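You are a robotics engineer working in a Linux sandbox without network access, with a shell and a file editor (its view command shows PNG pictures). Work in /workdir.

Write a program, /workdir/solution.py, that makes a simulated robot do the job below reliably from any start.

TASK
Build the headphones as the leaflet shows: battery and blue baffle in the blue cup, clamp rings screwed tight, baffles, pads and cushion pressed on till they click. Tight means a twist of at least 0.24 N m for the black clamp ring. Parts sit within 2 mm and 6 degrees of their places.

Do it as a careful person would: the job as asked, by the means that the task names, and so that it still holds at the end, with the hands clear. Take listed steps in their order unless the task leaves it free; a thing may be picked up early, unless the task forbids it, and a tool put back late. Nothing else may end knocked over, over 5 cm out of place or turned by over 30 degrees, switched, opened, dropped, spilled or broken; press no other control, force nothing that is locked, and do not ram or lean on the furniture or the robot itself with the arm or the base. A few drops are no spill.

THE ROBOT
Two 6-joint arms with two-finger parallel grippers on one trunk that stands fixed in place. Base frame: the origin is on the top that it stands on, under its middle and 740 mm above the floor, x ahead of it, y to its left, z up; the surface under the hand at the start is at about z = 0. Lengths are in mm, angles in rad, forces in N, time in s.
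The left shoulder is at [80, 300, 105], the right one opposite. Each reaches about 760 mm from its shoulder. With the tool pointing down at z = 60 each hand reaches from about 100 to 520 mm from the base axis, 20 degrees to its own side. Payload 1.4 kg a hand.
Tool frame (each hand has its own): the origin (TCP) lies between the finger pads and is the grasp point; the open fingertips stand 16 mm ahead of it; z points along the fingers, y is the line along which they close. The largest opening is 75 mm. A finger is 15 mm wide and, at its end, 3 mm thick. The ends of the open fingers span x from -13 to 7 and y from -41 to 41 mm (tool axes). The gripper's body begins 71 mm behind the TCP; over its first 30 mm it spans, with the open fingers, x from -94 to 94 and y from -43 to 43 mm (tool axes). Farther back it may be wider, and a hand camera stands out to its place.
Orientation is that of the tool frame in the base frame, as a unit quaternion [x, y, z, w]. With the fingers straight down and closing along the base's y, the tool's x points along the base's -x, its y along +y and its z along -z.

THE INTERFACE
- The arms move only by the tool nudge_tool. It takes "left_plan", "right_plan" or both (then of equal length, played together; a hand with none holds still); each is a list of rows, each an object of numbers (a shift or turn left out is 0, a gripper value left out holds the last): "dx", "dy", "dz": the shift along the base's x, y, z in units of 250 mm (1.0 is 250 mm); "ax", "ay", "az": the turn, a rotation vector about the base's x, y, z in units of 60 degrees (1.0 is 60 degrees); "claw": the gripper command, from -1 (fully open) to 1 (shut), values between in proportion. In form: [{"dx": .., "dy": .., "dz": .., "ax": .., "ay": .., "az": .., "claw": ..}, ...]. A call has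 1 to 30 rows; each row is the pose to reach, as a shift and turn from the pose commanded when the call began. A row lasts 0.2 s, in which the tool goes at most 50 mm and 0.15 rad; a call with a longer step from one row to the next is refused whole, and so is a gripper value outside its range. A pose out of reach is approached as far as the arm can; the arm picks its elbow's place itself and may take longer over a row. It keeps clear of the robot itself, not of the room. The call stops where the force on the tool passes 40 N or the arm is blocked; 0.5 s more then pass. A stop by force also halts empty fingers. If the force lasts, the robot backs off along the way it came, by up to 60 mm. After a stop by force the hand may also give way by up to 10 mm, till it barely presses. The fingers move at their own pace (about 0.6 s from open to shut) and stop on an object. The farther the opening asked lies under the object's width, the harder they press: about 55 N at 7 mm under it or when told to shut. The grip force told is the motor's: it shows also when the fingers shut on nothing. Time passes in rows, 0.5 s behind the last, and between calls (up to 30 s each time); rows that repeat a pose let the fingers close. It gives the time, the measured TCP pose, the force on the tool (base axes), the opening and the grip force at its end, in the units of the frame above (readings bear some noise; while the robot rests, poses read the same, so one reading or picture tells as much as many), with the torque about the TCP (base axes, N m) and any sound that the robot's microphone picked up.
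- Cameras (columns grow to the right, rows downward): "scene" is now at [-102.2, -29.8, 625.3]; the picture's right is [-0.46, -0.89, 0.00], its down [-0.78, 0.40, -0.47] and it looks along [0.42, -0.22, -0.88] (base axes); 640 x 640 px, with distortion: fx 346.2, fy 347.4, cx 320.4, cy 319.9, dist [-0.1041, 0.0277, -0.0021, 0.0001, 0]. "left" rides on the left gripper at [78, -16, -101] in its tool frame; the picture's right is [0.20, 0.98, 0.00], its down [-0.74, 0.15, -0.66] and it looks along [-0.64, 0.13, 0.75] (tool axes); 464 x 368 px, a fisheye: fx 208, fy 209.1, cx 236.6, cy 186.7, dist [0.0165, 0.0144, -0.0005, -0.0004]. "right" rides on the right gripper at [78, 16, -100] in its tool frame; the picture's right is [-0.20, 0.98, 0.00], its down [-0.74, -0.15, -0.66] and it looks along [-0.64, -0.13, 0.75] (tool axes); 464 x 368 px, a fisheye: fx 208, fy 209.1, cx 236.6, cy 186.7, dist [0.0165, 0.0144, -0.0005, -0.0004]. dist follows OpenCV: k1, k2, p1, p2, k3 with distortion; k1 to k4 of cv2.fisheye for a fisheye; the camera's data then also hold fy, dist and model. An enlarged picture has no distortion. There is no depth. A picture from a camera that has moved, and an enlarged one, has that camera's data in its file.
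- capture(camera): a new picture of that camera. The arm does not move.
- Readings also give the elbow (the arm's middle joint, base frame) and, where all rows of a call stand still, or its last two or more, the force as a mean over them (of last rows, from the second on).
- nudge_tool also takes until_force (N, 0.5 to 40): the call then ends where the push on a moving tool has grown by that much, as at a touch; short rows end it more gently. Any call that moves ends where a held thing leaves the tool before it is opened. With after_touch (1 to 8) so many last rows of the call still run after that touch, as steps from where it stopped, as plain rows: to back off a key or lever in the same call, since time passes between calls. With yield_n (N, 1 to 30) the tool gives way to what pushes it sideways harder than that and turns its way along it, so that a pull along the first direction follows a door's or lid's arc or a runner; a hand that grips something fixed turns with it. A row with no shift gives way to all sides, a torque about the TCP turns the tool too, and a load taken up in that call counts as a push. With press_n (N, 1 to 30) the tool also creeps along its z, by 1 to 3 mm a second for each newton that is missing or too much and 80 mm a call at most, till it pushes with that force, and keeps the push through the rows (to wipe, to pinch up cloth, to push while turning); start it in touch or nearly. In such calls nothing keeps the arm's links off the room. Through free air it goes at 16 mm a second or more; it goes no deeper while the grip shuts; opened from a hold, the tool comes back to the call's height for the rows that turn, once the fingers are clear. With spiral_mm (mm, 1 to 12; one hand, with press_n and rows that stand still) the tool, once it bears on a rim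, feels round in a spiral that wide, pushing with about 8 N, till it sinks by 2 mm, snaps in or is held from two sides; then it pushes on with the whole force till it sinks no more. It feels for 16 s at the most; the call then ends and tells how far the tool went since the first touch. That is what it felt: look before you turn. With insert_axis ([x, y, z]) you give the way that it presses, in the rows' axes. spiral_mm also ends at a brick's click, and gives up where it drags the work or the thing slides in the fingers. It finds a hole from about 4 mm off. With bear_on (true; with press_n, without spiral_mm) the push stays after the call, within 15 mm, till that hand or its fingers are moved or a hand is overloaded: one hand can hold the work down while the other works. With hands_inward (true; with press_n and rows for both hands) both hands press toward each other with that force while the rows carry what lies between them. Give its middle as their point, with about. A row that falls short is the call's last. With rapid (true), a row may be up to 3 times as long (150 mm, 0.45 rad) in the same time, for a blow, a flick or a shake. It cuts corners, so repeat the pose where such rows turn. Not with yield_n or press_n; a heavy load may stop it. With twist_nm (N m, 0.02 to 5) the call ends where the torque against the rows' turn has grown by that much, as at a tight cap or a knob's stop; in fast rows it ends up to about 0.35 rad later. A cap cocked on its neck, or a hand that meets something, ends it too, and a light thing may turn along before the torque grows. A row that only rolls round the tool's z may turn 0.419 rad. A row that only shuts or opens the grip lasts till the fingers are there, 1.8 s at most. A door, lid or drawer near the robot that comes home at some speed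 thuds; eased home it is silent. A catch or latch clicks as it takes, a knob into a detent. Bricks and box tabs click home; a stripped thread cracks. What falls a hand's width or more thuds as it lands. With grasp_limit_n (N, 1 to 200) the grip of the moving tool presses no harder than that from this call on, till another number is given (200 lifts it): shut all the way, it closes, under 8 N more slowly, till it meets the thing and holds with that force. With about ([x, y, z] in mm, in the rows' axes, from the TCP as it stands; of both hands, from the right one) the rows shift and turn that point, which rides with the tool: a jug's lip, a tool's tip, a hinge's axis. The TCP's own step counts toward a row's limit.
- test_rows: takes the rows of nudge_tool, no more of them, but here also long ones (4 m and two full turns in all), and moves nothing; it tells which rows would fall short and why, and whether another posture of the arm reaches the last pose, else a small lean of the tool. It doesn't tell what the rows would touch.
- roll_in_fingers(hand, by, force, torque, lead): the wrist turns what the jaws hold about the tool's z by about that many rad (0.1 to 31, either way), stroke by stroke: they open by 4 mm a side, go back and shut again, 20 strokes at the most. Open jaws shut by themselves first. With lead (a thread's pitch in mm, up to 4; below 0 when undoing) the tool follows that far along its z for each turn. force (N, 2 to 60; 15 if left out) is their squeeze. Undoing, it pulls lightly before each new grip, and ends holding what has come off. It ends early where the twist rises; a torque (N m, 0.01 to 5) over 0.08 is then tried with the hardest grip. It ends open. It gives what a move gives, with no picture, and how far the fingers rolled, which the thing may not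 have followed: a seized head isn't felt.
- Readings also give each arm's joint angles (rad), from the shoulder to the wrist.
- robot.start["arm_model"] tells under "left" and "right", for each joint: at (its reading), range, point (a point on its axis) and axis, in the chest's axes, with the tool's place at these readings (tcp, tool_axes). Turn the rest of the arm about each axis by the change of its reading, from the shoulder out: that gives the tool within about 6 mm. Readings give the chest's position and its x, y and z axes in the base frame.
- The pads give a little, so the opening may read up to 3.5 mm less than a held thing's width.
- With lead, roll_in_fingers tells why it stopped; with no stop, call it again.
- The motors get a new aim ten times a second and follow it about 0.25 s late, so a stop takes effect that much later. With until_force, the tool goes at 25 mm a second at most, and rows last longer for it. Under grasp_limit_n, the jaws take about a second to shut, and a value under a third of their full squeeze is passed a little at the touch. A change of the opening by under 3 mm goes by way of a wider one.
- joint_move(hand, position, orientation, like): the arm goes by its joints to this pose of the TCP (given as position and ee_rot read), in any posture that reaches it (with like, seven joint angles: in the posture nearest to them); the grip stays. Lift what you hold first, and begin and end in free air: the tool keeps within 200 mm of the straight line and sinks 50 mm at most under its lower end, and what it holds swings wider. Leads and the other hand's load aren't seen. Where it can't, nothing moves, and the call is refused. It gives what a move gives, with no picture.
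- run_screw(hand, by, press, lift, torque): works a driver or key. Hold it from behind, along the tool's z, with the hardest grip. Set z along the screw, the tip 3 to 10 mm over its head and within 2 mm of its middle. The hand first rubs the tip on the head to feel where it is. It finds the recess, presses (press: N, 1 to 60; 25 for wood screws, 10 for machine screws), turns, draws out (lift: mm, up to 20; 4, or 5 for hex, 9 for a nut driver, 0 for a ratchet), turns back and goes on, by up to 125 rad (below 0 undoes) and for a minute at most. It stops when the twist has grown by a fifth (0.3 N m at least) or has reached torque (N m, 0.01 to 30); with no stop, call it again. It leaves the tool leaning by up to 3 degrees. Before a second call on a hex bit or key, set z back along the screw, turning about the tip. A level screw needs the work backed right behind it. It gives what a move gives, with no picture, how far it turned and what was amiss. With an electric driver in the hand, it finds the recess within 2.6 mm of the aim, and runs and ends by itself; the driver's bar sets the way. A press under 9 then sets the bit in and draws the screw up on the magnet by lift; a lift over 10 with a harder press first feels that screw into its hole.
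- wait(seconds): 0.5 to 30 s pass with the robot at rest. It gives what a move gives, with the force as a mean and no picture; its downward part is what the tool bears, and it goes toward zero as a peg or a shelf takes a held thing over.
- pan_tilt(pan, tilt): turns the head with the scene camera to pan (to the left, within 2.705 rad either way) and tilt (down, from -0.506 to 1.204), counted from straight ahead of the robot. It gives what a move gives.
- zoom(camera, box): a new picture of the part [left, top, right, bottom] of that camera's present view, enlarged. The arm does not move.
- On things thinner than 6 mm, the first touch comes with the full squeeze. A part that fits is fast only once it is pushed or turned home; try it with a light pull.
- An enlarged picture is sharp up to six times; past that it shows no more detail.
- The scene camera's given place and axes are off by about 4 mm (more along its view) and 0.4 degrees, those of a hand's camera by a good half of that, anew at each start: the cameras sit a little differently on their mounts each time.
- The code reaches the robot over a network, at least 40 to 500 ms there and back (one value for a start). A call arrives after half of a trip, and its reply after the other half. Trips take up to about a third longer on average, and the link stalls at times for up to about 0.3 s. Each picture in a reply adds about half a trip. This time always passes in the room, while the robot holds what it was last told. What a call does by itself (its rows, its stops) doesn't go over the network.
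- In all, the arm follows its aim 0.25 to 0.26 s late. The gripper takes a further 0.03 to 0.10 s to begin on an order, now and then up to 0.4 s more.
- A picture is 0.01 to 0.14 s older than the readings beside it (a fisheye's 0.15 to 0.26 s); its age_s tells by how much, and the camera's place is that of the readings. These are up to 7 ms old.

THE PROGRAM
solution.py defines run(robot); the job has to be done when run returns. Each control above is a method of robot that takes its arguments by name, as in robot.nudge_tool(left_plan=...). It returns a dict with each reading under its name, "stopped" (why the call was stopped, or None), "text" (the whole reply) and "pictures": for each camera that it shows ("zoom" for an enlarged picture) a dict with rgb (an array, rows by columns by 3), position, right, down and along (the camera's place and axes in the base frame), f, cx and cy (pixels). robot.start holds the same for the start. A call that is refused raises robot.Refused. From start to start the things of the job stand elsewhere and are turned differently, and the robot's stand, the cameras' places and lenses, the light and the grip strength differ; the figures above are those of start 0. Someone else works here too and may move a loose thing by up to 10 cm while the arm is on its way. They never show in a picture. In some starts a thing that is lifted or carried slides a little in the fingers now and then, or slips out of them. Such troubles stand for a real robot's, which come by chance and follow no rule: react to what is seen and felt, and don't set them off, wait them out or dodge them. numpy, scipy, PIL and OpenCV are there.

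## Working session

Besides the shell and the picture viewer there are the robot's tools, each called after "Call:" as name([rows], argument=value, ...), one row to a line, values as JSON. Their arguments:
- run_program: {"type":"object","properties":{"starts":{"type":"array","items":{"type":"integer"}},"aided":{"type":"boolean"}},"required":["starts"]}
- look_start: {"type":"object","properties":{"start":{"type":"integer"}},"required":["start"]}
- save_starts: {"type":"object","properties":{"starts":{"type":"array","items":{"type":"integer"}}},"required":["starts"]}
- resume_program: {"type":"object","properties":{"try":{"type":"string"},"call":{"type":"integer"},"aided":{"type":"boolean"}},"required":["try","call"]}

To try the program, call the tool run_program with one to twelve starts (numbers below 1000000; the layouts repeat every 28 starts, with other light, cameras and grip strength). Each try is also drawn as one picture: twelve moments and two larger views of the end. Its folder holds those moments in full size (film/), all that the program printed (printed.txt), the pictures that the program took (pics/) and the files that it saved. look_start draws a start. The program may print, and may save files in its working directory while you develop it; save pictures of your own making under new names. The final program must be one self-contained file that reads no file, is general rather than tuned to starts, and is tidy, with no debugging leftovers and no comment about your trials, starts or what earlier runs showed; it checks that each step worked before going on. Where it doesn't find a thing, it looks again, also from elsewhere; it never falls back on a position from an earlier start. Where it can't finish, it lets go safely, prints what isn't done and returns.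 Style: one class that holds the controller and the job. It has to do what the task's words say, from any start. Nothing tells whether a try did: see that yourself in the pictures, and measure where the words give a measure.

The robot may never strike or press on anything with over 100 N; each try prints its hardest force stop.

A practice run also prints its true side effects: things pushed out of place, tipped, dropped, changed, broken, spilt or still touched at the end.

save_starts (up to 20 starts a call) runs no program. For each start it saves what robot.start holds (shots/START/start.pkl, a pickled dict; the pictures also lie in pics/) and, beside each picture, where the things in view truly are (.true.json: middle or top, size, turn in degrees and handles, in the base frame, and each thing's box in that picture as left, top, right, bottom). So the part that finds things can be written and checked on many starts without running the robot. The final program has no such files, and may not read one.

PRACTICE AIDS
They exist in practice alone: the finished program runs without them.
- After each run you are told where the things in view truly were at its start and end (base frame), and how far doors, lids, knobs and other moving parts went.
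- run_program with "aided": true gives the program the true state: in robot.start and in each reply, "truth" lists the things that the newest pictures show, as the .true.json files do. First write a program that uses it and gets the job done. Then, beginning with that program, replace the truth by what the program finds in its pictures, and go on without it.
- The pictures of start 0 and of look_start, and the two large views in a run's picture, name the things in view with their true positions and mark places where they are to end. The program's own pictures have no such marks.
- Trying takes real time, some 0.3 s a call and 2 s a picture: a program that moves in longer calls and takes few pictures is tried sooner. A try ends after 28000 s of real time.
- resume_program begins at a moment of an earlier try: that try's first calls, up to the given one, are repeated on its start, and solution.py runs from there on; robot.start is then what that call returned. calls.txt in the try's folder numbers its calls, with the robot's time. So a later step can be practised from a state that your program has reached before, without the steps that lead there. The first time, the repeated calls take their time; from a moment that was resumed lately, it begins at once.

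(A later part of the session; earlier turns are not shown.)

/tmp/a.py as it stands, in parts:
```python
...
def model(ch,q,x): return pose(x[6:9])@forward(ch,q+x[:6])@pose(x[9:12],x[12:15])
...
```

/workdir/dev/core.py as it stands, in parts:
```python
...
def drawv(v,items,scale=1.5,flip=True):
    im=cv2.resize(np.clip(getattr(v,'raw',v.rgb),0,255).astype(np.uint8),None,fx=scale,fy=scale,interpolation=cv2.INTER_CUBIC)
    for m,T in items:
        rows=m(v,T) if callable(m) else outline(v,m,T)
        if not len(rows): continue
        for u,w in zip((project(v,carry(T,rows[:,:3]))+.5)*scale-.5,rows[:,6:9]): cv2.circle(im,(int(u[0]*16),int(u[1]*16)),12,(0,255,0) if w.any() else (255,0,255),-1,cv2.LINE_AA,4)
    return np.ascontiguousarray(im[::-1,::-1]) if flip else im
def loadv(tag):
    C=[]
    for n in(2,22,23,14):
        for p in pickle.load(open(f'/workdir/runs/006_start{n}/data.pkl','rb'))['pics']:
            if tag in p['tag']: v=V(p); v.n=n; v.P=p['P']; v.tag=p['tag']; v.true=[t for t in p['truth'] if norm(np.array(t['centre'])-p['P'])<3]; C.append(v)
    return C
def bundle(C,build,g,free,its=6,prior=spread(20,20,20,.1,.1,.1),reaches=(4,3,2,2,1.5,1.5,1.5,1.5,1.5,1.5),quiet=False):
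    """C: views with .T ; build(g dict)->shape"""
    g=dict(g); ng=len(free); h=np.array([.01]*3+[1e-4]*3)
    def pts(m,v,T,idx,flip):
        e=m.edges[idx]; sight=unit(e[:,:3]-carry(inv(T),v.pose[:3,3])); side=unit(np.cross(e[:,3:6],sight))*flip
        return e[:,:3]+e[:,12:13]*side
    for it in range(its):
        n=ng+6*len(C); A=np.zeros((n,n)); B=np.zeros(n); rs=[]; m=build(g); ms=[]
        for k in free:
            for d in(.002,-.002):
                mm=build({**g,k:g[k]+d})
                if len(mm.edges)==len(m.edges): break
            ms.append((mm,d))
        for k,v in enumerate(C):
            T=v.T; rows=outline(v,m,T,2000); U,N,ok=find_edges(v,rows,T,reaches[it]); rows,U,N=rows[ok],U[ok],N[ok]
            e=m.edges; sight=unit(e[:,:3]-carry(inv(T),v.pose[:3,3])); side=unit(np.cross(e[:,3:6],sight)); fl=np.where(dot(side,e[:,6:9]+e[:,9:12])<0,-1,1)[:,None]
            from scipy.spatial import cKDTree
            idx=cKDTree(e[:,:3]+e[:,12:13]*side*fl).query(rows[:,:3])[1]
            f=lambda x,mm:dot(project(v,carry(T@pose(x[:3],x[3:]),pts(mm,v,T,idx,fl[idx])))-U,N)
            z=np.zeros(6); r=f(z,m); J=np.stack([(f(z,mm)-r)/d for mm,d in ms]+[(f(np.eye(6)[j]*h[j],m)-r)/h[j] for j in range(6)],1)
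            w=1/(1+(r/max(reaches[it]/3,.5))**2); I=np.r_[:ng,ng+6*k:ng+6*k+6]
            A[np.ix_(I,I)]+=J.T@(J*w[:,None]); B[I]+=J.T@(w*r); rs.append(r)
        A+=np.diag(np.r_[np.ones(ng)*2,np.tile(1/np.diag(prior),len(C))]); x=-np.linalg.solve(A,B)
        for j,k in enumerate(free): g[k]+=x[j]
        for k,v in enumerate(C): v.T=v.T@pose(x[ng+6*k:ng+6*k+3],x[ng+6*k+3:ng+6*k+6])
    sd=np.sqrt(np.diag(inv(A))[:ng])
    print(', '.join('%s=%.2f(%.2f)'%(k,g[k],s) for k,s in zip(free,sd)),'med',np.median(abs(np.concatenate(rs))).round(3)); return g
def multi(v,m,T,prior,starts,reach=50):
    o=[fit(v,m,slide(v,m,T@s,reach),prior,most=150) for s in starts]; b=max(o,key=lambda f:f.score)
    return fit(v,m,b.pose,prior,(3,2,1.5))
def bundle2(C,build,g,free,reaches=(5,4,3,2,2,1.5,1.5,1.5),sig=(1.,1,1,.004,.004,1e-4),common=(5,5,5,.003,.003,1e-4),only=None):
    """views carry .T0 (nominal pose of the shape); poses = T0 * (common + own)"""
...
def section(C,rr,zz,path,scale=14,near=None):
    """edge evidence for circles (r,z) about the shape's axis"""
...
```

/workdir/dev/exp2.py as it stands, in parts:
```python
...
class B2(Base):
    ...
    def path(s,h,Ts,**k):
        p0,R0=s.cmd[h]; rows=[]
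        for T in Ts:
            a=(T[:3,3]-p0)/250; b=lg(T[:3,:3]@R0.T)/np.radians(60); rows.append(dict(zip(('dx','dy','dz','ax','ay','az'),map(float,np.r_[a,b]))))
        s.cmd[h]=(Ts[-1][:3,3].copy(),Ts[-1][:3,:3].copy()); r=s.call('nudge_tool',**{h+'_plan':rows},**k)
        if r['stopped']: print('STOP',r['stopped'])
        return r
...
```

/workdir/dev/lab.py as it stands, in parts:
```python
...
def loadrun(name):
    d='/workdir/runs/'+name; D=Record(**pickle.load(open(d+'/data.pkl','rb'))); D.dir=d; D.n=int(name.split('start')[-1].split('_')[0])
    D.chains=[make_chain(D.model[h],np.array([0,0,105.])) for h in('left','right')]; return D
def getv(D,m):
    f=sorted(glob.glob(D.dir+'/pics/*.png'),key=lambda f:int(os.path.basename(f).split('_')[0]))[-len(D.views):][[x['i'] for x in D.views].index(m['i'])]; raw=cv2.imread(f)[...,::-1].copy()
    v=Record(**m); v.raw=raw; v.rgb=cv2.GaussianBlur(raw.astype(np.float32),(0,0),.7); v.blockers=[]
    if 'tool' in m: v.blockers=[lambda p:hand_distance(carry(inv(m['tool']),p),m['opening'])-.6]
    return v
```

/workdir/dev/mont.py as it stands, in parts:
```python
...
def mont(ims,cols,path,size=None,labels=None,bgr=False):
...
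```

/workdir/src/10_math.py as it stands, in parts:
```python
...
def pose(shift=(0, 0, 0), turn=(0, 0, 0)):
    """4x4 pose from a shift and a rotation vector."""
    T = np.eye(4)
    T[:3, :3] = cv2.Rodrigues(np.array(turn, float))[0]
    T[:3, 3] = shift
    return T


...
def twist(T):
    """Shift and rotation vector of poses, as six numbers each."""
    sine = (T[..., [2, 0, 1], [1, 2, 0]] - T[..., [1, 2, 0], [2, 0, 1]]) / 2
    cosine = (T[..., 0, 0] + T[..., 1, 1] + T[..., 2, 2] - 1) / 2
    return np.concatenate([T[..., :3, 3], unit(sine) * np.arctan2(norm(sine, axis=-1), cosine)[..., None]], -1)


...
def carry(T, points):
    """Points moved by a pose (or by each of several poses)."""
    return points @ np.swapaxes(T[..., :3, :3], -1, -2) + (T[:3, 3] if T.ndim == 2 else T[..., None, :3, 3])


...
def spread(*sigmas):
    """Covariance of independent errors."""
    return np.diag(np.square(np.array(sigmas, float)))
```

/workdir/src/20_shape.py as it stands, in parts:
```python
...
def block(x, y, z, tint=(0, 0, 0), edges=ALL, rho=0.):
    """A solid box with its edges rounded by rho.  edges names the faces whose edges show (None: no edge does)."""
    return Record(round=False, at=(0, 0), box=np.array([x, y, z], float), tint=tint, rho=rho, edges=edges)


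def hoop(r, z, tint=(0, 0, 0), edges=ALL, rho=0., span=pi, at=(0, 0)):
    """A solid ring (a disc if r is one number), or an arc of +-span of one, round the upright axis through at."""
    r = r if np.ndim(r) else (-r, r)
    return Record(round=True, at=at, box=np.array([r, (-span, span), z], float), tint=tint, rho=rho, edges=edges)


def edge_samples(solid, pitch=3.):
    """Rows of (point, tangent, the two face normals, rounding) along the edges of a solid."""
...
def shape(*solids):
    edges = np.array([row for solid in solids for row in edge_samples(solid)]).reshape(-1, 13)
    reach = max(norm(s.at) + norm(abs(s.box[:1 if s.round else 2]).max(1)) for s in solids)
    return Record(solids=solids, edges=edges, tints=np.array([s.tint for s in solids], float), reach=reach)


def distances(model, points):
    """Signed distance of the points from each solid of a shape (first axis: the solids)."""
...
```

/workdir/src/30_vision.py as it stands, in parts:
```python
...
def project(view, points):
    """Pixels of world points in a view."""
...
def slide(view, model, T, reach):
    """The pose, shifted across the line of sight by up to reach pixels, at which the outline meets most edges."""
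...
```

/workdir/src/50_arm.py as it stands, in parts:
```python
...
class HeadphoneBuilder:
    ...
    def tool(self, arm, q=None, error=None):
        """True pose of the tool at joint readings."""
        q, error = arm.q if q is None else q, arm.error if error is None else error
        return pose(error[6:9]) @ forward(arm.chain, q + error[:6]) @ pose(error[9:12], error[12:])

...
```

View /tmp/a.png

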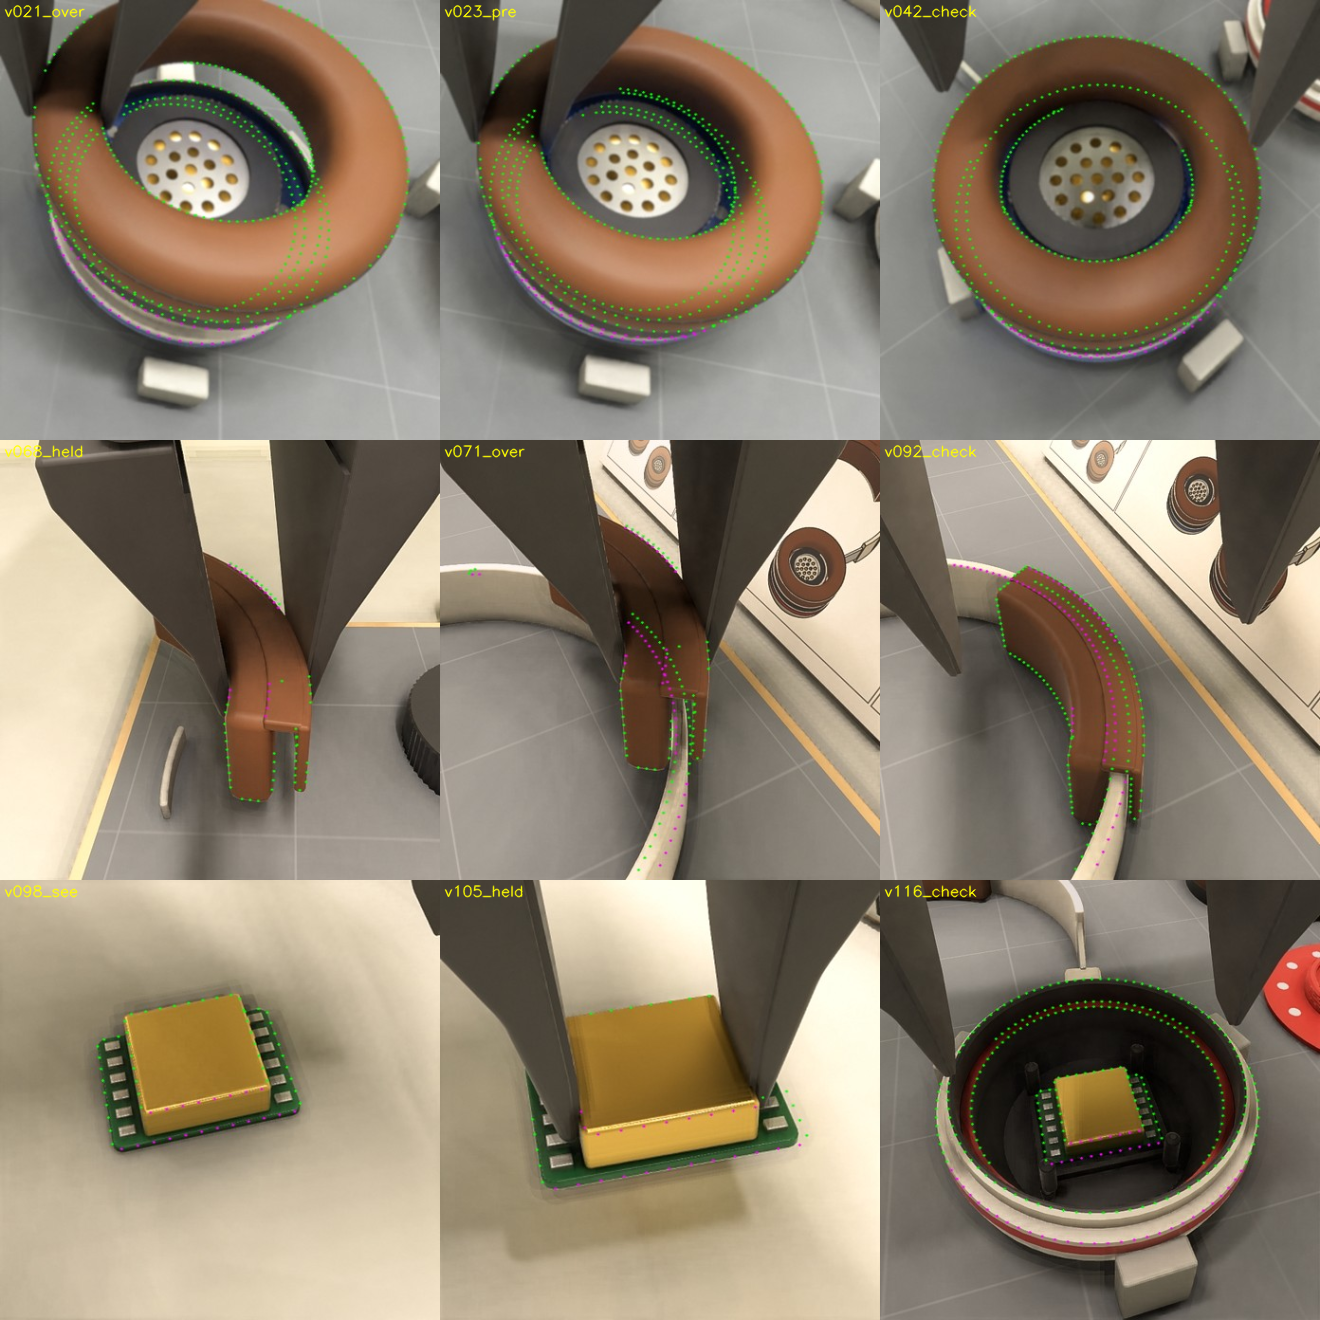

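```bash
cd /workdir/dev; cat > /tmp/m.py <<'E'
import sys; sys.path.insert(0,'/workdir/dev')
from lab import *
from collections import Counter
for r in ('014_start20','015_start20','017_start20','023_start20'):
    D=loadrun(r); print(r,Counter(v['tag'] for v in D.views))
E
python3 /tmp/m.py; grep -h "^\[[0-9 ]*\] [a-z ]* \[" ../runs/01[45]*/log.txt | head -12; cat mont.py
```

```text
014_start20 Counter({'driver': 6, 'grille': 6, 'orbit': 5, 'pad': 5})
015_start20 Counter({'orbit': 5})
017_start20 Counter({'ring': 11, 'orbit': 5})
023_start20 Counter({'pad': 12, 'module': 11, 'cushion': 10, 'ring': 5, '': 4})
[10 124] driver [144.  96.   0.]
[23 153] grille [308. 253.  16.]
[35 177] pad [434.  155.   12.5]
[46 201] module [111.  -11.    0.5]
import cv2,numpy as np
def mont(ims,cols,path,size=None,labels=None,bgr=False):
    if size: ims=[cv2.resize(i,(size,int(size*i.shape[0]/i.shape[1])),interpolation=cv2.INTER_AREA) for i in ims]
    H=max(i.shape[0] for i in ims); W=max(i.shape[1] for i in ims); rows=-(-len(ims)//cols)
    M=np.zeros((rows*H,cols*W,3),np.uint8)
    for k,i in enumerate(ims):
        y,x=k//cols*H,k%cols*W; M[y:y+i.shape[0],x:x+i.shape[1]]=i if bgr else i[...,::-1]
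        if labels: cv2.putText(M,str(labels[k]),(x+4,y+16),0,.5,(0,255,255),1,cv2.LINE_AA)
    cv2.imwrite(path,M)
```

```bash
cd /workdir/dev; cat > /tmp/m.py <<'E'
import sys; sys.path.insert(0,'/workdir/dev')
from lab import *
D=loadrun('023_start20'); ims=[]
for tag in('ring','pad','cushion','module'):
    ms=[m for m in D.views if m['tag']==tag][-5:]; print(tag,[m['i'] for m in ms])
    ims+=[np.ascontiguousarray(getv(D,m).raw[::-1,::-1]) for m in (ms[0],ms[2],ms[3])]
mont(ims,4,'/tmp/a.png',380)
E
python3 /tmp/m.py
```

```text
ring [4, 6, 8, 10, 12]
pad [44, 46, 48, 50, 52]
cushion [79, 87, 92, 94, 96]
module [118, 120, 122, 124, 126]
```

View /tmp/a.png

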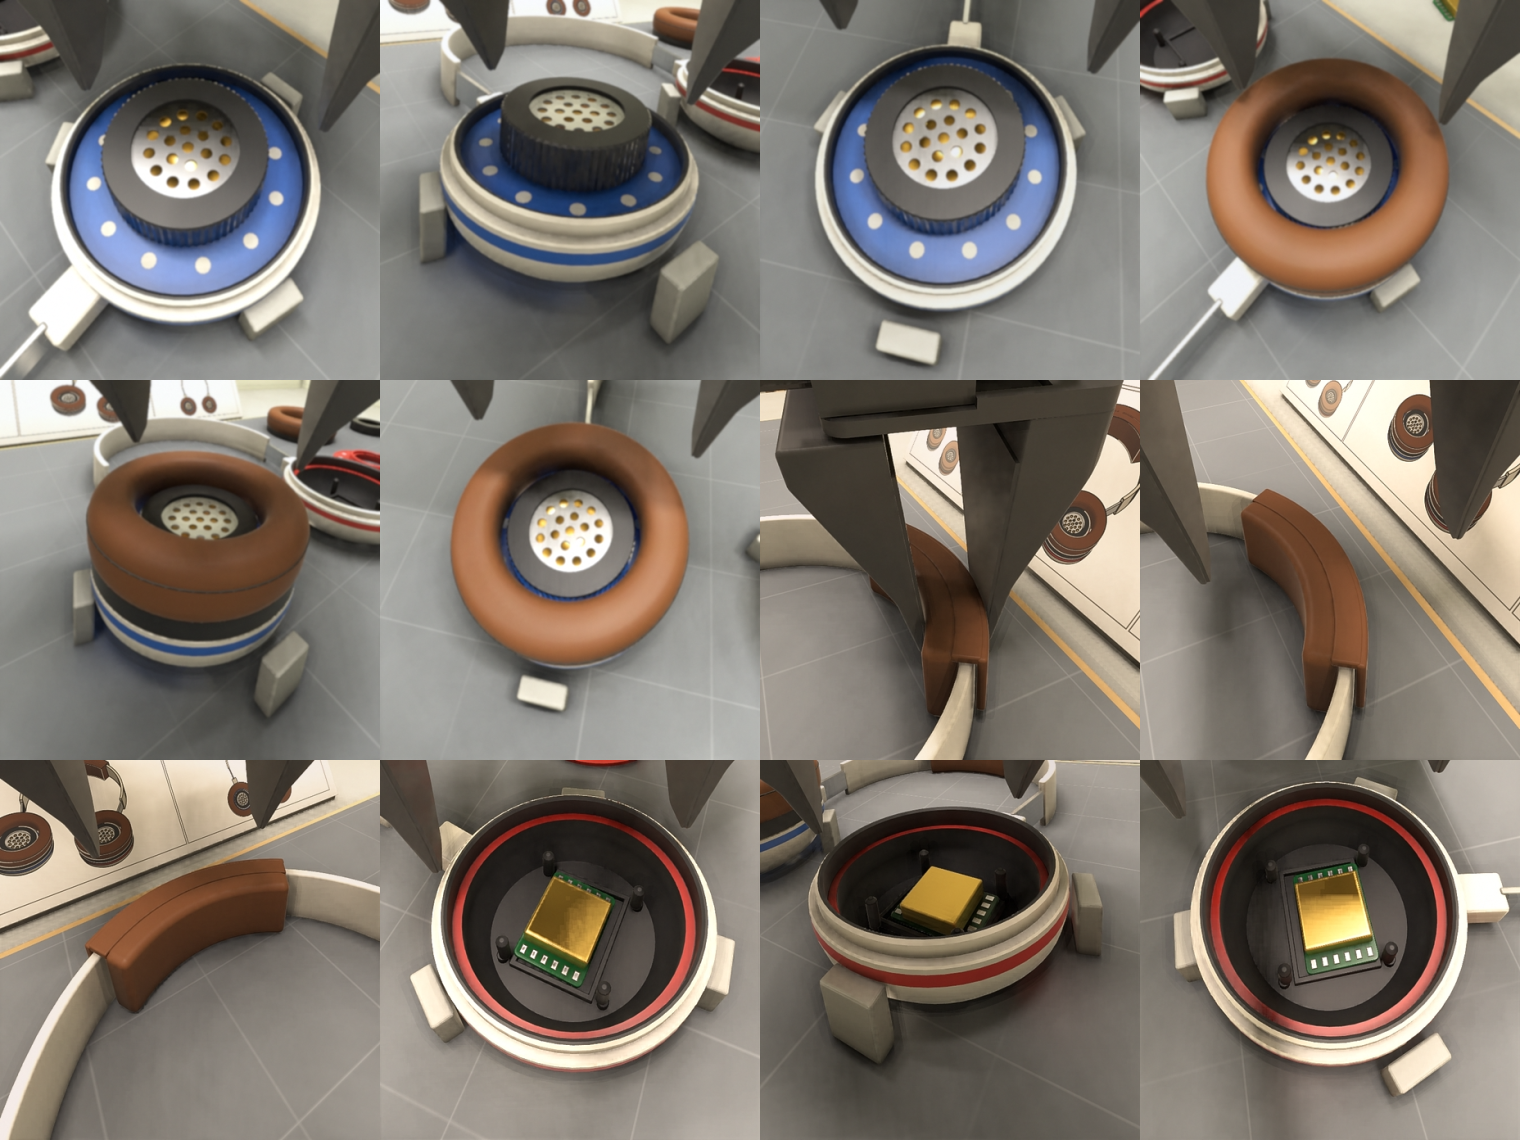

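```bash
cd /workdir/dev; cat > ref.py <<'E'
from lab import *
D=loadrun('023_start20')
def views(tag,ids): return [getv(D,m) for m in D.views if m['i'] in ids]
def hide(v,things):
    for m,P in things: v.blockers.append(lambda p,m=m,Pi=inv(P):distances(m,carry(Pi,p)).min(0)-.5)
def cupfix(v,colour,things):
    C=D.frame@pose(CUP_AT[colour]); bl=list(v.blockers); hide(v,[(m,C@P) for m,P in things]); pr=spread(3,3,3,.006,.006,1e-4)
    f=fit(v,CUP[colour],slide(v,CUP[colour],C,30),pr,mean=C); f=fit(v,CUP[colour],f.pose,pr,(2,1.5),mean=C); v.blockers=bl; return f
def showall(C,m,size=480,cols=3): mont([drawv(v,[(m,v.T)],1.5) for v in C],cols,'/tmp/a.png',size)
E
cat > /tmp/m.py <<'E'
import sys; sys.path.insert(0,'/workdir/dev')
from ref import *
K=KINDS
C=views('ring',[4,6,8,10,12])
for v in C:
    f=cupfix(v,'blue',[(K['ring'].model,pose([0,0,27])),(K['blue baffle'].model,pose([0,0,22.2]))]); print('%.2f'%f.score,end=' '); v.T0=f.pose; hide(v,[(CUP['blue'],f.pose)])
section([Record(**{**v.__dict__,'T':v.T0}) for v in C],np.arange(12,32,.1),np.arange(22,47,.1),'/tmp/s1.png',22)
ring=lambda g:shape(hoop((24,g['ro']),(g['z0'],g['z1']-1),BLACK,(1,0,-1)),hoop((g['ri'],g['rt']),(g['z1']-1,g['z1']),BLACK,TOP))
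g=bundle2(C,ring,dict(ro=26.5,z0=27.2,z1=42,ri=17,rt=26),['ro','z0','z1','ri','rt'],sig=(.2,.2,.2,.002,.002,1e-4),common=(.5,.5,.01,.002,.002,1e-4))
ims=[drawv(v,[(ring(g),v.T)],1.5) for v in C[1:4]]
C=views('module',[118,120,122,124,126])
for v in C:
    f=cupfix(v,'red',[]); print('%.2f'%f.score,end=' '); v.C=f.pose; v.T0=f.pose@pose([.2,1.8,4.3])@yaw(-pi/2)@pose(turn=[0,-.12,0]); hide(v,[(CUP['red'],f.pose)])
mod=lambda g:shape(block((-g['a'],g['a']),(-g['b'],g['b']),(0,g['t']),GREEN,TOP),block((-g['c'],g['c']),(-g['d'],g['d']),(g['t']-1,g['h']),GOLD,ALL,g['rho']))
g=dict(a=18,b=13,t=1.6,c=11.8,d=11.8,h=8,rho=.8)
best=max((fit(C[3],mod(g),slide(C[3],mod(g),C[3].T0@pose(turn=[0,y,0]),20),spread(2,2,1,.1,.1,.05)) for y in(0,.12,.24)),key=lambda f:f.score); X=inv(C[3].C)@best.pose; print(best.score,twist(X))
for v in C: v.T0=v.C@X
g=bundle2(C,mod,g,['a','b','c','d','h','rho'],sig=(.2,.2,.2,.002,.002,.01),common=(3,3,3,.1,.1,.1))
ims+=[drawv(v,[(mod(g),v.T),(POCKET,v.C)],3)[480:1440,480:1440] for v in C[1:4]]
mont(ims,3,'/tmp/a.png',500)
E
python3 /tmp/m.py
```

```text
0.92 0.82 0.94 0.85 0.98 Traceback (most recent call last):
  File "/tmp/m.py", line 7, in <module>
    section([Record(**{**v.__dict__,'T':v.T0}) for v in C],np.arange(12,32,.1),np.arange(22,47,.1),'/tmp/s1.png',22)
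    ~~~~~~~^^^^^^^^^^^^^^^^^^^^^^^^^^^^^^^^^^^^^^^^^^^^^^^^^^^^^^^^^^^^^^^^^^^^^^^^^^^^^^^^^^^^^^^^^^^^^^^^^^^^^^^^^
  File "/workdir/dev/core.py", line 83, in section
    d=norm(sample(v.rgb,u+.6*n)-sample(v.rgb,u-.6*n),axis=-1); S+=np.sqrt(np.minimum(d,40)).mean(-1)
           ~~~~~~^^^^^^^^^^^^^^
  File "SRC", line 296, in sample
    values = cv2.remap(image, flat[..., 0], flat[..., 1], cv2.INTER_LINEAR, borderMode=cv2.BORDER_REPLICATE)
cv2.error: OpenCV(4.12.0) /io/opencv/modules/imgproc/src/imgwarp.cpp:1713: error: (-215:Assertion failed) dst.cols < SHRT_MAX && dst.rows < SHRT_MAX && src.cols < SHRT_MAX && src.rows < SHRT_MAX in function 'remap'
```

View /tmp/a.png

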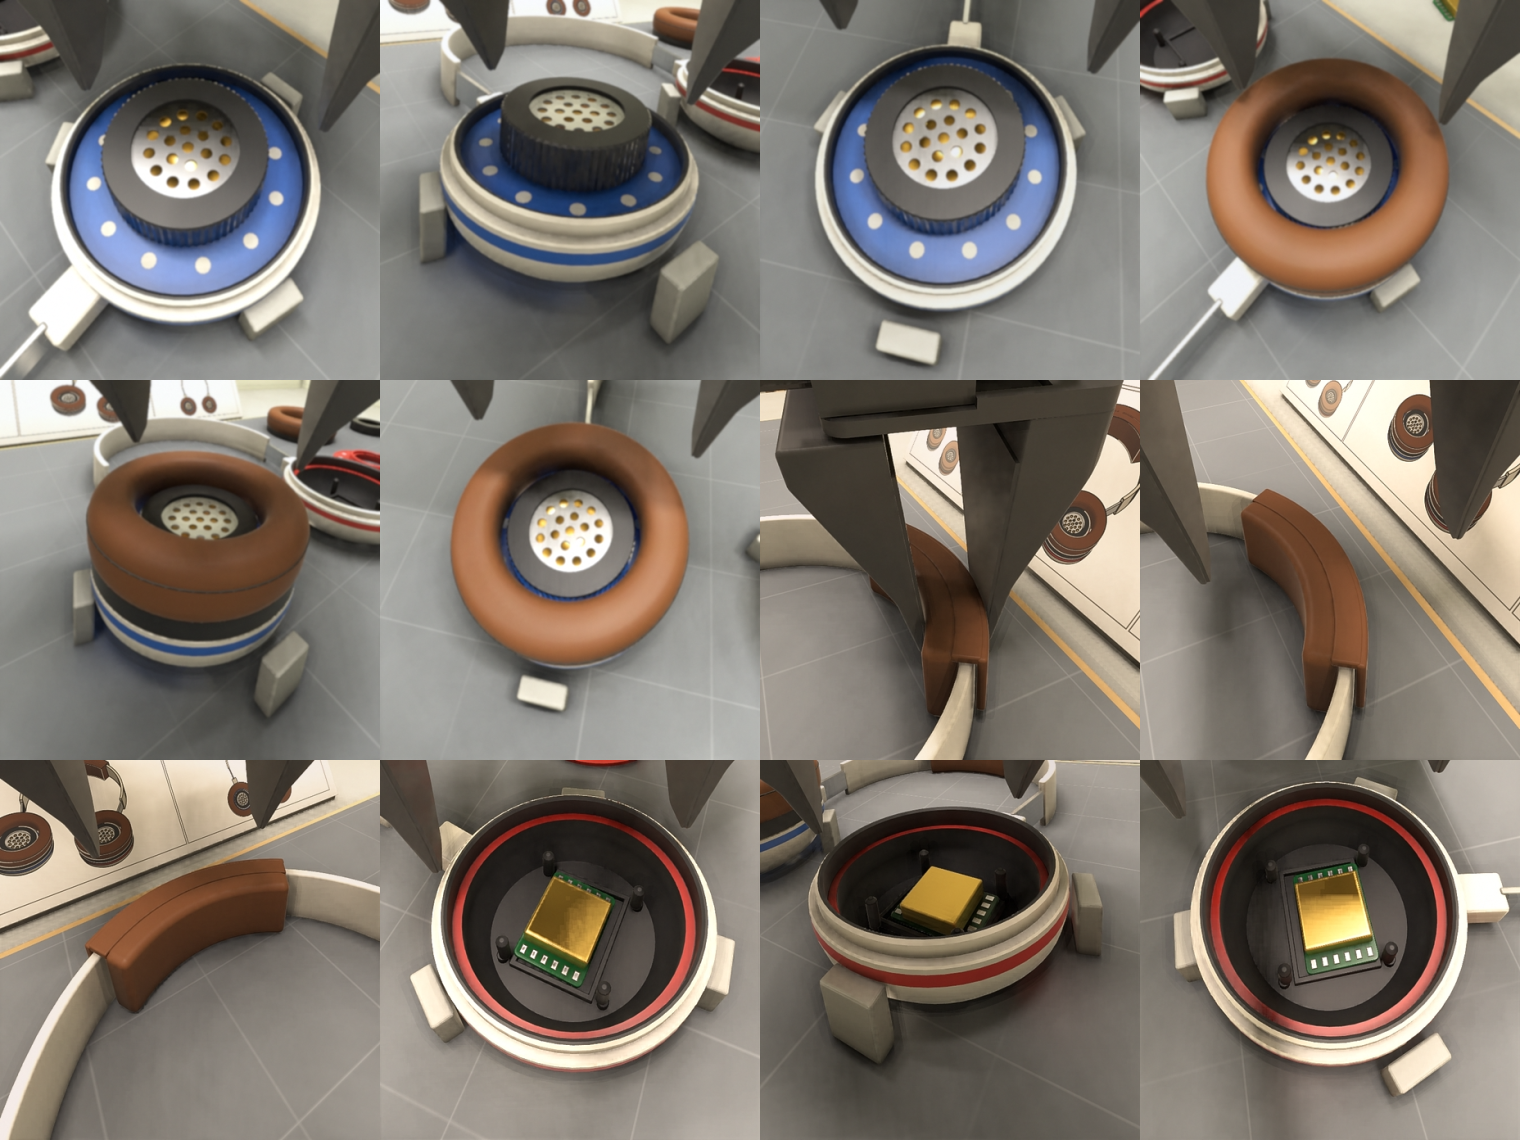

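```bash
cd /workdir/dev; sed -i "s/np.arange(12,32,.1),np.arange(22,47,.1)/np.arange(12,32,.2),np.arange(22,47,.2)/" /tmp/m.py; python3 /tmp/m.py && python3 -c "
import cv2,numpy as np
a=cv2.imread('/tmp/a.png'); s=cv2.imread('/tmp/s1.png'); s=cv2.resize(s,(400,500)); o=np.zeros((1000,400,3),np.uint8); o[:500]=s; cv2.imwrite('/tmp/a.png',cv2.resize(np.hstack([a,o]),None,fx=.8,fy=.8,interpolation=cv2.INTER_AREA))"
```

```text
0.92 0.82 0.94 0.85 0.98 ro=26.89(0.10), z0=26.87(0.29), z1=42.19(0.15), ri=17.52(0.05), rt=26.16(0.06) med 0.27 common [-0.   -0.01  0.   -0.02 -0.01  0.  ] sd [0.02 0.02 0.03 0.01 0.01 0.  ]
0.98 0.98 0.98 0.97 0.94 0.6153846153846154 [ 2.   -0.28  4.71 -0.01 -0.01 -1.54]
a=17.99(0.08), b=13.05(0.10), c=11.83(0.13), d=11.84(0.10), h=10.03(0.33), rho=1.80(0.43) med 0.268 common [ 0.08  0.55 -0.21  5.76  0.94 -1.83] sd [0.03 0.03 0.01 0.   0.   0.09]
```

View /tmp/a.png

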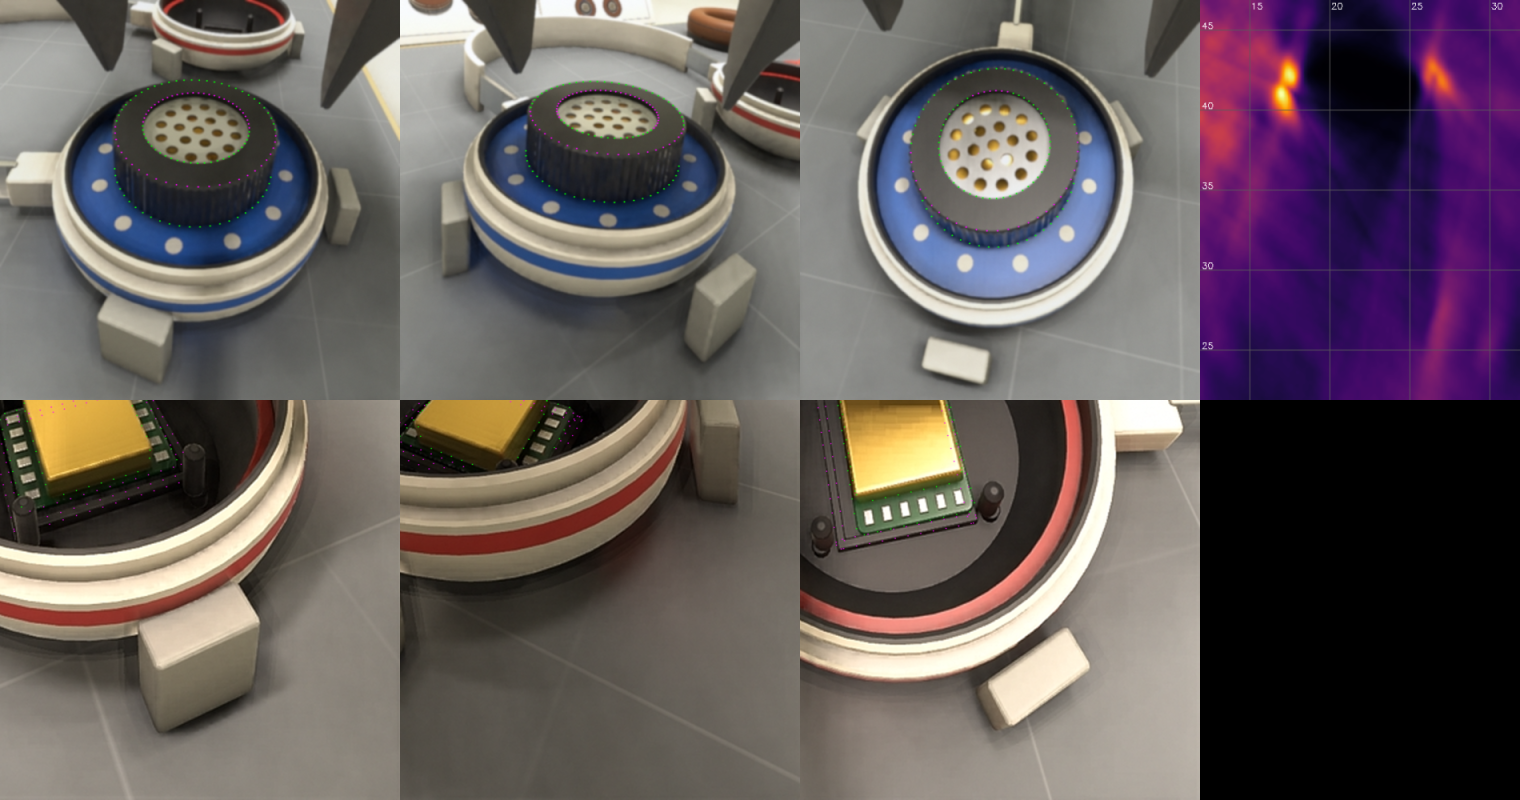

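```bash
cd /workdir/dev; cat > /tmp/m.py <<'E'
import sys; sys.path.insert(0,'/workdir/dev')
from ref import *
mod=lambda g:shape(block((-g['a'],g['a']),(-g['b'],g['b']),(0,g['t']),GREEN,ALL,g['r2']),block((-g['c'],g['c']),(-g['d'],g['d']),(g['t']-1,g['h']),GOLD,ALL,g['rho']))
g=dict(a=18,b=13,t=2,c=12,d=12,h=9,rho=.8,r2=.5)
C=views('module',[98,105]); C[0].T=pose([109,-6,3.5])@yaw(np.radians(155.8)); 
C[0].T=multi(C[0],mod(g),C[0].T,spread(5,5,3,.02,.02,.05),[np.eye(4)],30).pose
C[1].T=multi(C[1],mod(g),C[1].tool@inv(D.log and [v for v in D.views if v['i']==105][0]['tool'])@pose(carry(C[1].tool,TIP)-[0,0,3])@yaw(np.radians(155.8)),spread(3,3,3,.03,.03,.05),[pose([0,0,z]) for z in(-2,0,2,4)],40).pose
L=loadv('module'); 
for v in L:
    t=v.true[0]; T=pose(t['centre'])@yaw(np.radians(t['yaw']))@pose([0,0,-4.5])
    if t['tilt']: continue
    f=multi(v,mod(g),T,spread(10,10,10,.08,.08,.1),[yaw(a) for a in(-.1,0,.1)],120); v.T=f.pose
    if f.score>.5: C.append(v)
print(len(C))
g=bundle(C,mod,g,['t','c','d','h','rho','b','r2'],8,spread(3,3,3,.03,.03,.03))
ims=[]
for v in C[:4]:
    im=drawv(v,[(mod(g),v.T)],2,False); u=(project(v,carry(v.T,np.array([0,0,4.])))*2).astype(int); r=int(25*2*v.lens['f']/norm(v.T[:3,3]-v.pose[:3,3])); ims.append(np.ascontiguousarray(im[max(u[1]-r,0):u[1]+r,max(u[0]-r,0):u[0]+r][::-1,::-1]))
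mont(ims,2,'/tmp/a.png',600)
E
python3 /tmp/m.py
```

```text
6
t=2.57(0.34), c=12.04(0.04), d=11.98(0.04), h=9.41(0.22), rho=1.27(0.23), b=13.12(0.04), r2=1.23(0.47) med 0.291
```

View /tmp/a.png

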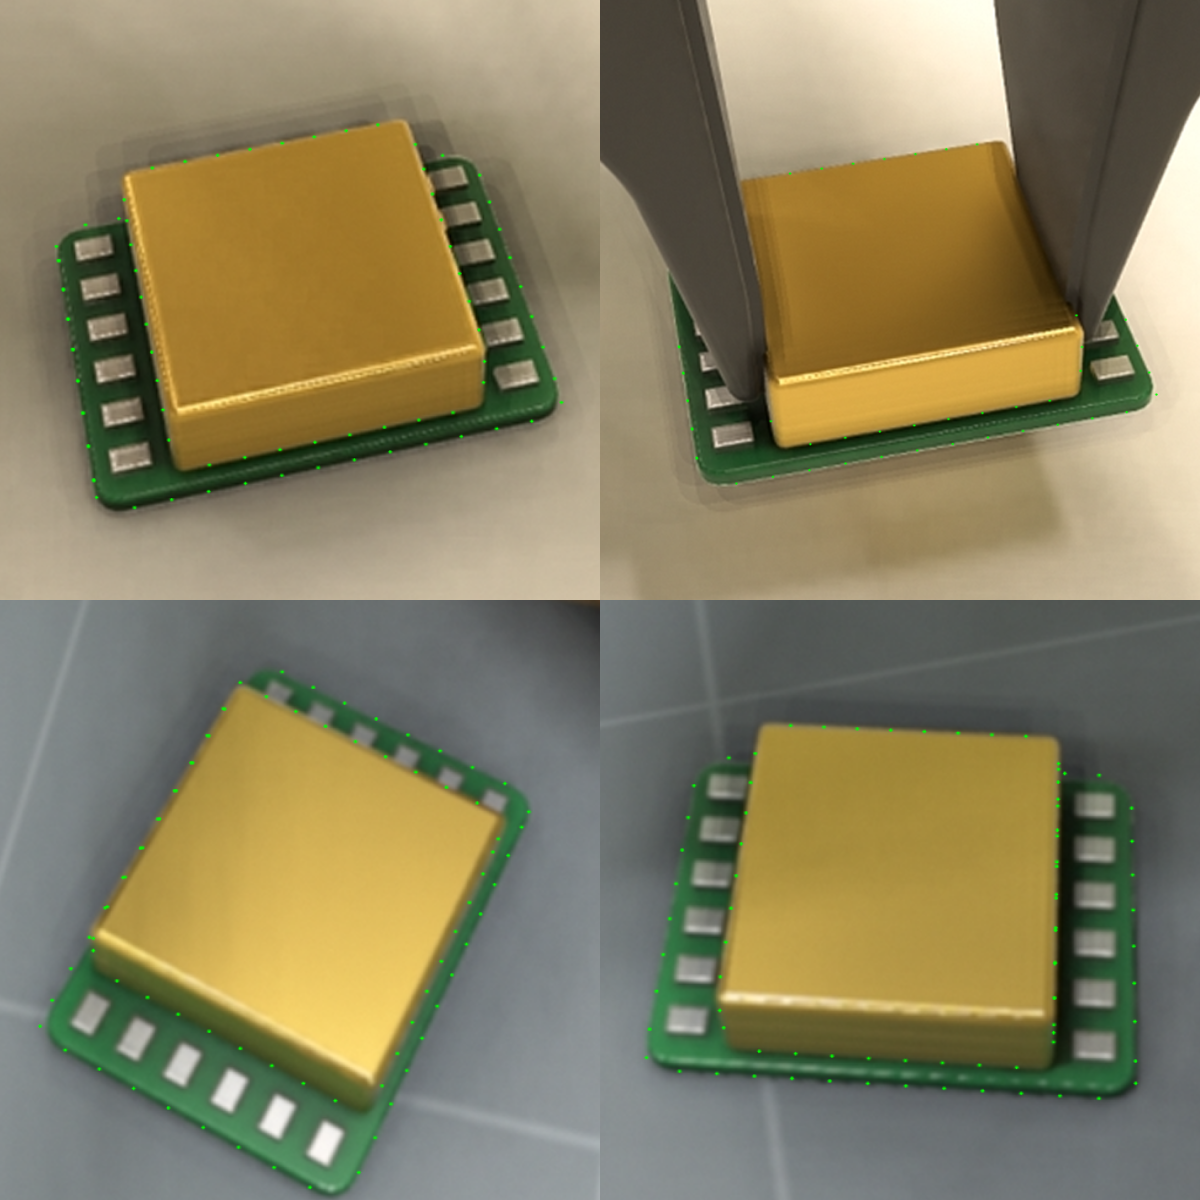

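```bash
cd /workdir/dev; cat > /tmp/m.py <<'E'
import sys; sys.path.insert(0,'/workdir/dev')
from ref import *
C=views('pad',[42,44,46,48,50,52]); Cb=D.frame@pose(CUP_AT['blue'])
pad=lambda g:shape(hoop((g['ri'],g['ro']),(g['zb'],g['zt']),BROWN,rho=g['rho']),hoop((38,g['rb']),(g['z1'],16),BROWN,None),hoop((43,g['rb']),(g['z0'],g['z1']),BLACK,OUTER))
g=dict(ri=28.7,ro=47,zb=4.9,zt=30.3,rho=8.8,rb=45.5,z0=0,z1=7.6)
for v in C: v.T0=Cb@pose([0,0,25.6]); hide(v,[(KINDS['ring'].model,Cb@pose([0,0,27.2]))])
g=bundle2(C,pad,g,['ri','ro','zt','rho','rb','z1','zb'],sig=(.6,.6,.6,.003,.003,1e-4),common=(2,2,1,.003,.003,1e-4))
ims=[drawv(v,[(pad(g),v.T)],1.5) for v in C[2:5]]
C=views('c',[92,94,96]); A=D.frame@pose(APEX_AT)
def cu(g):
    ARC=dict(span=g['span'],at=(-80.3,0))
    return shape(hoop((g['r0'],g['r1']),(g['z0'],g['zt']),BROWN,rho=g['rho'],**ARC),hoop((g['r2'],g['r3']),(g['z2'],g['z3']),BROWN,rho=.9,**ARC),hoop((76.8,g['r3']-1),(g['z4'],g['z3']),BROWN,TOP,.9,**ARC),hoop((g['b0'],g['b1']),(0,g['bz']),WHITE,TOP,span=1.2,at=(-80.3,0)))
g=dict(r0=67.3,r1=77.8,z0=0,zt=30.6,rho=2.1,r2=83.9,r3=86.5,z2=7.8,z3=31,z4=28,span=.588,b0=78.3,b1=82.1,bz=26.2)
for v in C: v.T0=A
g=bundle2(C,cu,g,['r0','zt','r3','z3','span','b0','b1','bz','z0'],sig=(.6,.6,.6,.003,.003,.003),common=(2,2,1,.003,.003,.02))
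ims+=[drawv(v,[(cu(g),v.T)],1.5) for v in C]
mont(ims,3,'/tmp/a.png',520)
E
python3 /tmp/m.py
```

```text
ri=29.09(0.72), ro=47.01(0.72), zt=33.60(0.49), rho=8.99(0.06), rb=45.07(0.21), z1=9.68(0.53), zb=7.05(0.53) med 0.364 common [ 1.24  0.63 -1.3  -0.07 -0.04 -0.  ] sd [0.65 0.63 0.36 0.03 0.04 0.  ]Traceback (most recent call last):
  File "/tmp/m.py", line 15, in <module>
    g=bundle2(C,cu,g,['r0','zt','r3','z3','span','b0','b1','bz','z0'],sig=(.6,.6,.6,.003,.003,.003),common=(2,2,1,.003,.003,.02))
  File "/workdir/dev/core.py", line 70, in bundle2
    z=np.zeros(6); r=f(z,m); J=np.stack([(f(z,mm)-r)/d for mm,d in ms]+[(f(np.eye(6)[j]*h[j],m)-r)/h[j] for j in range(6)],1)
                                          ~^^^^^^
  File "/workdir/dev/core.py", line 69, in <lambda>
    f=lambda x,mm:dot(project(v,carry(P(X[k]+x),pts(mm,v,T,idx,fl[idx])))-U,N)
                                                ~~~^^^^^^^^^^^^^^^^^^^^
  File "/workdir/dev/core.py", line 57, in pts
    e=m.edges[idx]; sight=unit(e[:,:3]-carry(inv(T),v.pose[:3,3])); return e[:,:3]+e[:,12:13]*unit(np.cross(e[:,3:6],sight))*flip
      ~~~~~~~^^^^^
IndexError: index 544 is out of bounds for axis 0 with size 544
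```

```bash
cd /workdir/dev; cat > /tmp/m.py <<'E'
import sys; sys.path.insert(0,'/workdir/dev')
from ref import *
K=KINDS; C=views('module',[120,122,124,126])
for v in C: v.T0=cupfix(v,'red',[]).pose
cup=lambda g,t:[hoop((42,46.1),(g['s1'],25.6),WHITE,OUTER_TOP),hoop((42,g['r']),(g['s0'],g['s1']),t,OUTER),hoop((42,g['r']-.05),(g['s0']-3,g['s0']),WHITE,None),hoop((30,41.9),(10,31),BLACK,None)]
for s0,s1 in((16,21),(14,19),(15,20)):
    for v in C: v.x=np.zeros(6)
    g=bundle2(C,lambda g:shape(*cup(g,TINT['red'])),dict(s0=s0,s1=s1,r=46.15),['s0','s1','r'],sig=(.02,.02,.02,.0002,.0002,1e-4),common=(.01,.01,.01,.0002,.0002,1e-4))
ims=[drawv(v,[(shape(*cup(g,TINT['red'])),v.T)],1.5) for v in C[:3]]; gc=dict(g)
C=views('pad',[42,44,46,48,50,52]); Cb=D.frame@pose(CUP_AT['blue'])
pad=lambda g:shape(hoop((g['ri'],g['ro']),(g['zb'],g['zt']),BROWN,rho=g['rho']),hoop((38,g['rb']),(g['z1'],42),BROWN,None),hoop((43,g['rb']),(25.7,g['z1']),BLACK,OUTER),*cup(gc,TINT['blue'])[:3],*KINDS['ring'].model.solids[:0],hoop((17.5,26.2),(41,42.2),BLACK,TOP),hoop(18,(30,40.2),WHITE,None))
g=dict(ri=29,ro=47,zb=31,zt=57,rho=9,rb=45,z1=33.5)
for v in C: v.T0=Cb
g=bundle2(C,pad,g,['ri','ro','zt','rho','rb','z1','zb'],sig=(.6,.6,.6,.003,.003,1e-4),common=(2,2,2,.003,.003,1e-4))
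ims+=[drawv(v,[(pad(g),v.T)],1.5) for v in C[2:5]]
C=views('c',[92,94,96]); A=D.frame@pose(APEX_AT)
def cu(g):
    ARC=dict(span=g['span'],at=(-80.3,0))
    return shape(hoop((g['r0'],g['r1']),(g['z0'],g['zt']),BROWN,rho=g['rho'],**ARC),hoop((g['r2'],g['r3']),(g['z2'],g['z3']),BROWN,rho=.9,**ARC),hoop((76.8,g['r3']-1),(g['z4'],g['z3']),BROWN,TOP,.9,**ARC),hoop((g['b0'],g['b1']),(0,g['bz']),WHITE,TOP,span=1.2,at=(-80.3,0)))
g=dict(r0=67.3,r1=77.8,z0=0,zt=30.6,rho=2.1,r2=83.9,r3=86.5,z2=7.8,z3=31,z4=28,span=.588,b0=78.3,b1=82.1,bz=26.2)
for v in C: v.T0=A
import core; core.edge_samples.__defaults__=(3.1,)
g=bundle2(C,cu,g,['r0','zt','r3','z3','span','b0','b1','z0'],sig=(.6,.6,.6,.003,.003,.003),common=(2,2,1,.003,.003,.02))
ims+=[drawv(v,[(cu(g),v.T)],1.5) for v in C]
mont(ims,3,'/tmp/a.png',480)
E
sed -i 's/for d in(.002,-.002):/for d in(.002,-.002,.0002,-.0002):/' core.py; python3 /tmp/m.py 2>&1 | tail -8
```

```text
s0=14.42(0.35), s1=18.53(1.00), r=45.45(0.14) med 0.344 common [ 0.  0.  0. -0.  0.  0.] sd [0. 0. 0. 0. 0. 0.]
s0=13.18(0.33), s1=17.97(0.29), r=45.83(0.13) med 0.405 common [ 0.  0.  0. -0.  0.  0.] sd [0. 0. 0. 0. 0. 0.]
s0=12.90(0.40), s1=17.78(1.00), r=44.99(0.16) med 0.337 common [ 0.  0.  0. -0.  0.  0.] sd [0. 0. 0. 0. 0. 0.]
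ri=29.38(0.71), ro=46.87(0.71), zt=58.05(0.18), rho=9.03(0.05), rb=45.36(0.09), z1=33.09(0.41), zb=31.98(0.25) med 0.612 common [ 0.95  0.36 -0.16 -0.07 -0.03  0.  ] sd [0.52 0.55 0.45 0.03 0.06 0.  ]
r0=67.27(0.24), zt=29.04(0.25), r3=86.40(0.26), z3=30.23(0.24), span=0.58(0.00), b0=78.62(0.21), b1=82.42(0.22), z0=-0.51(0.33) med 0.487 common [-0.58 -0.78  1.54  0.01 -0.02  0.32] sd [0.84 0.36 0.26 0.02 0.02 0.03]
```

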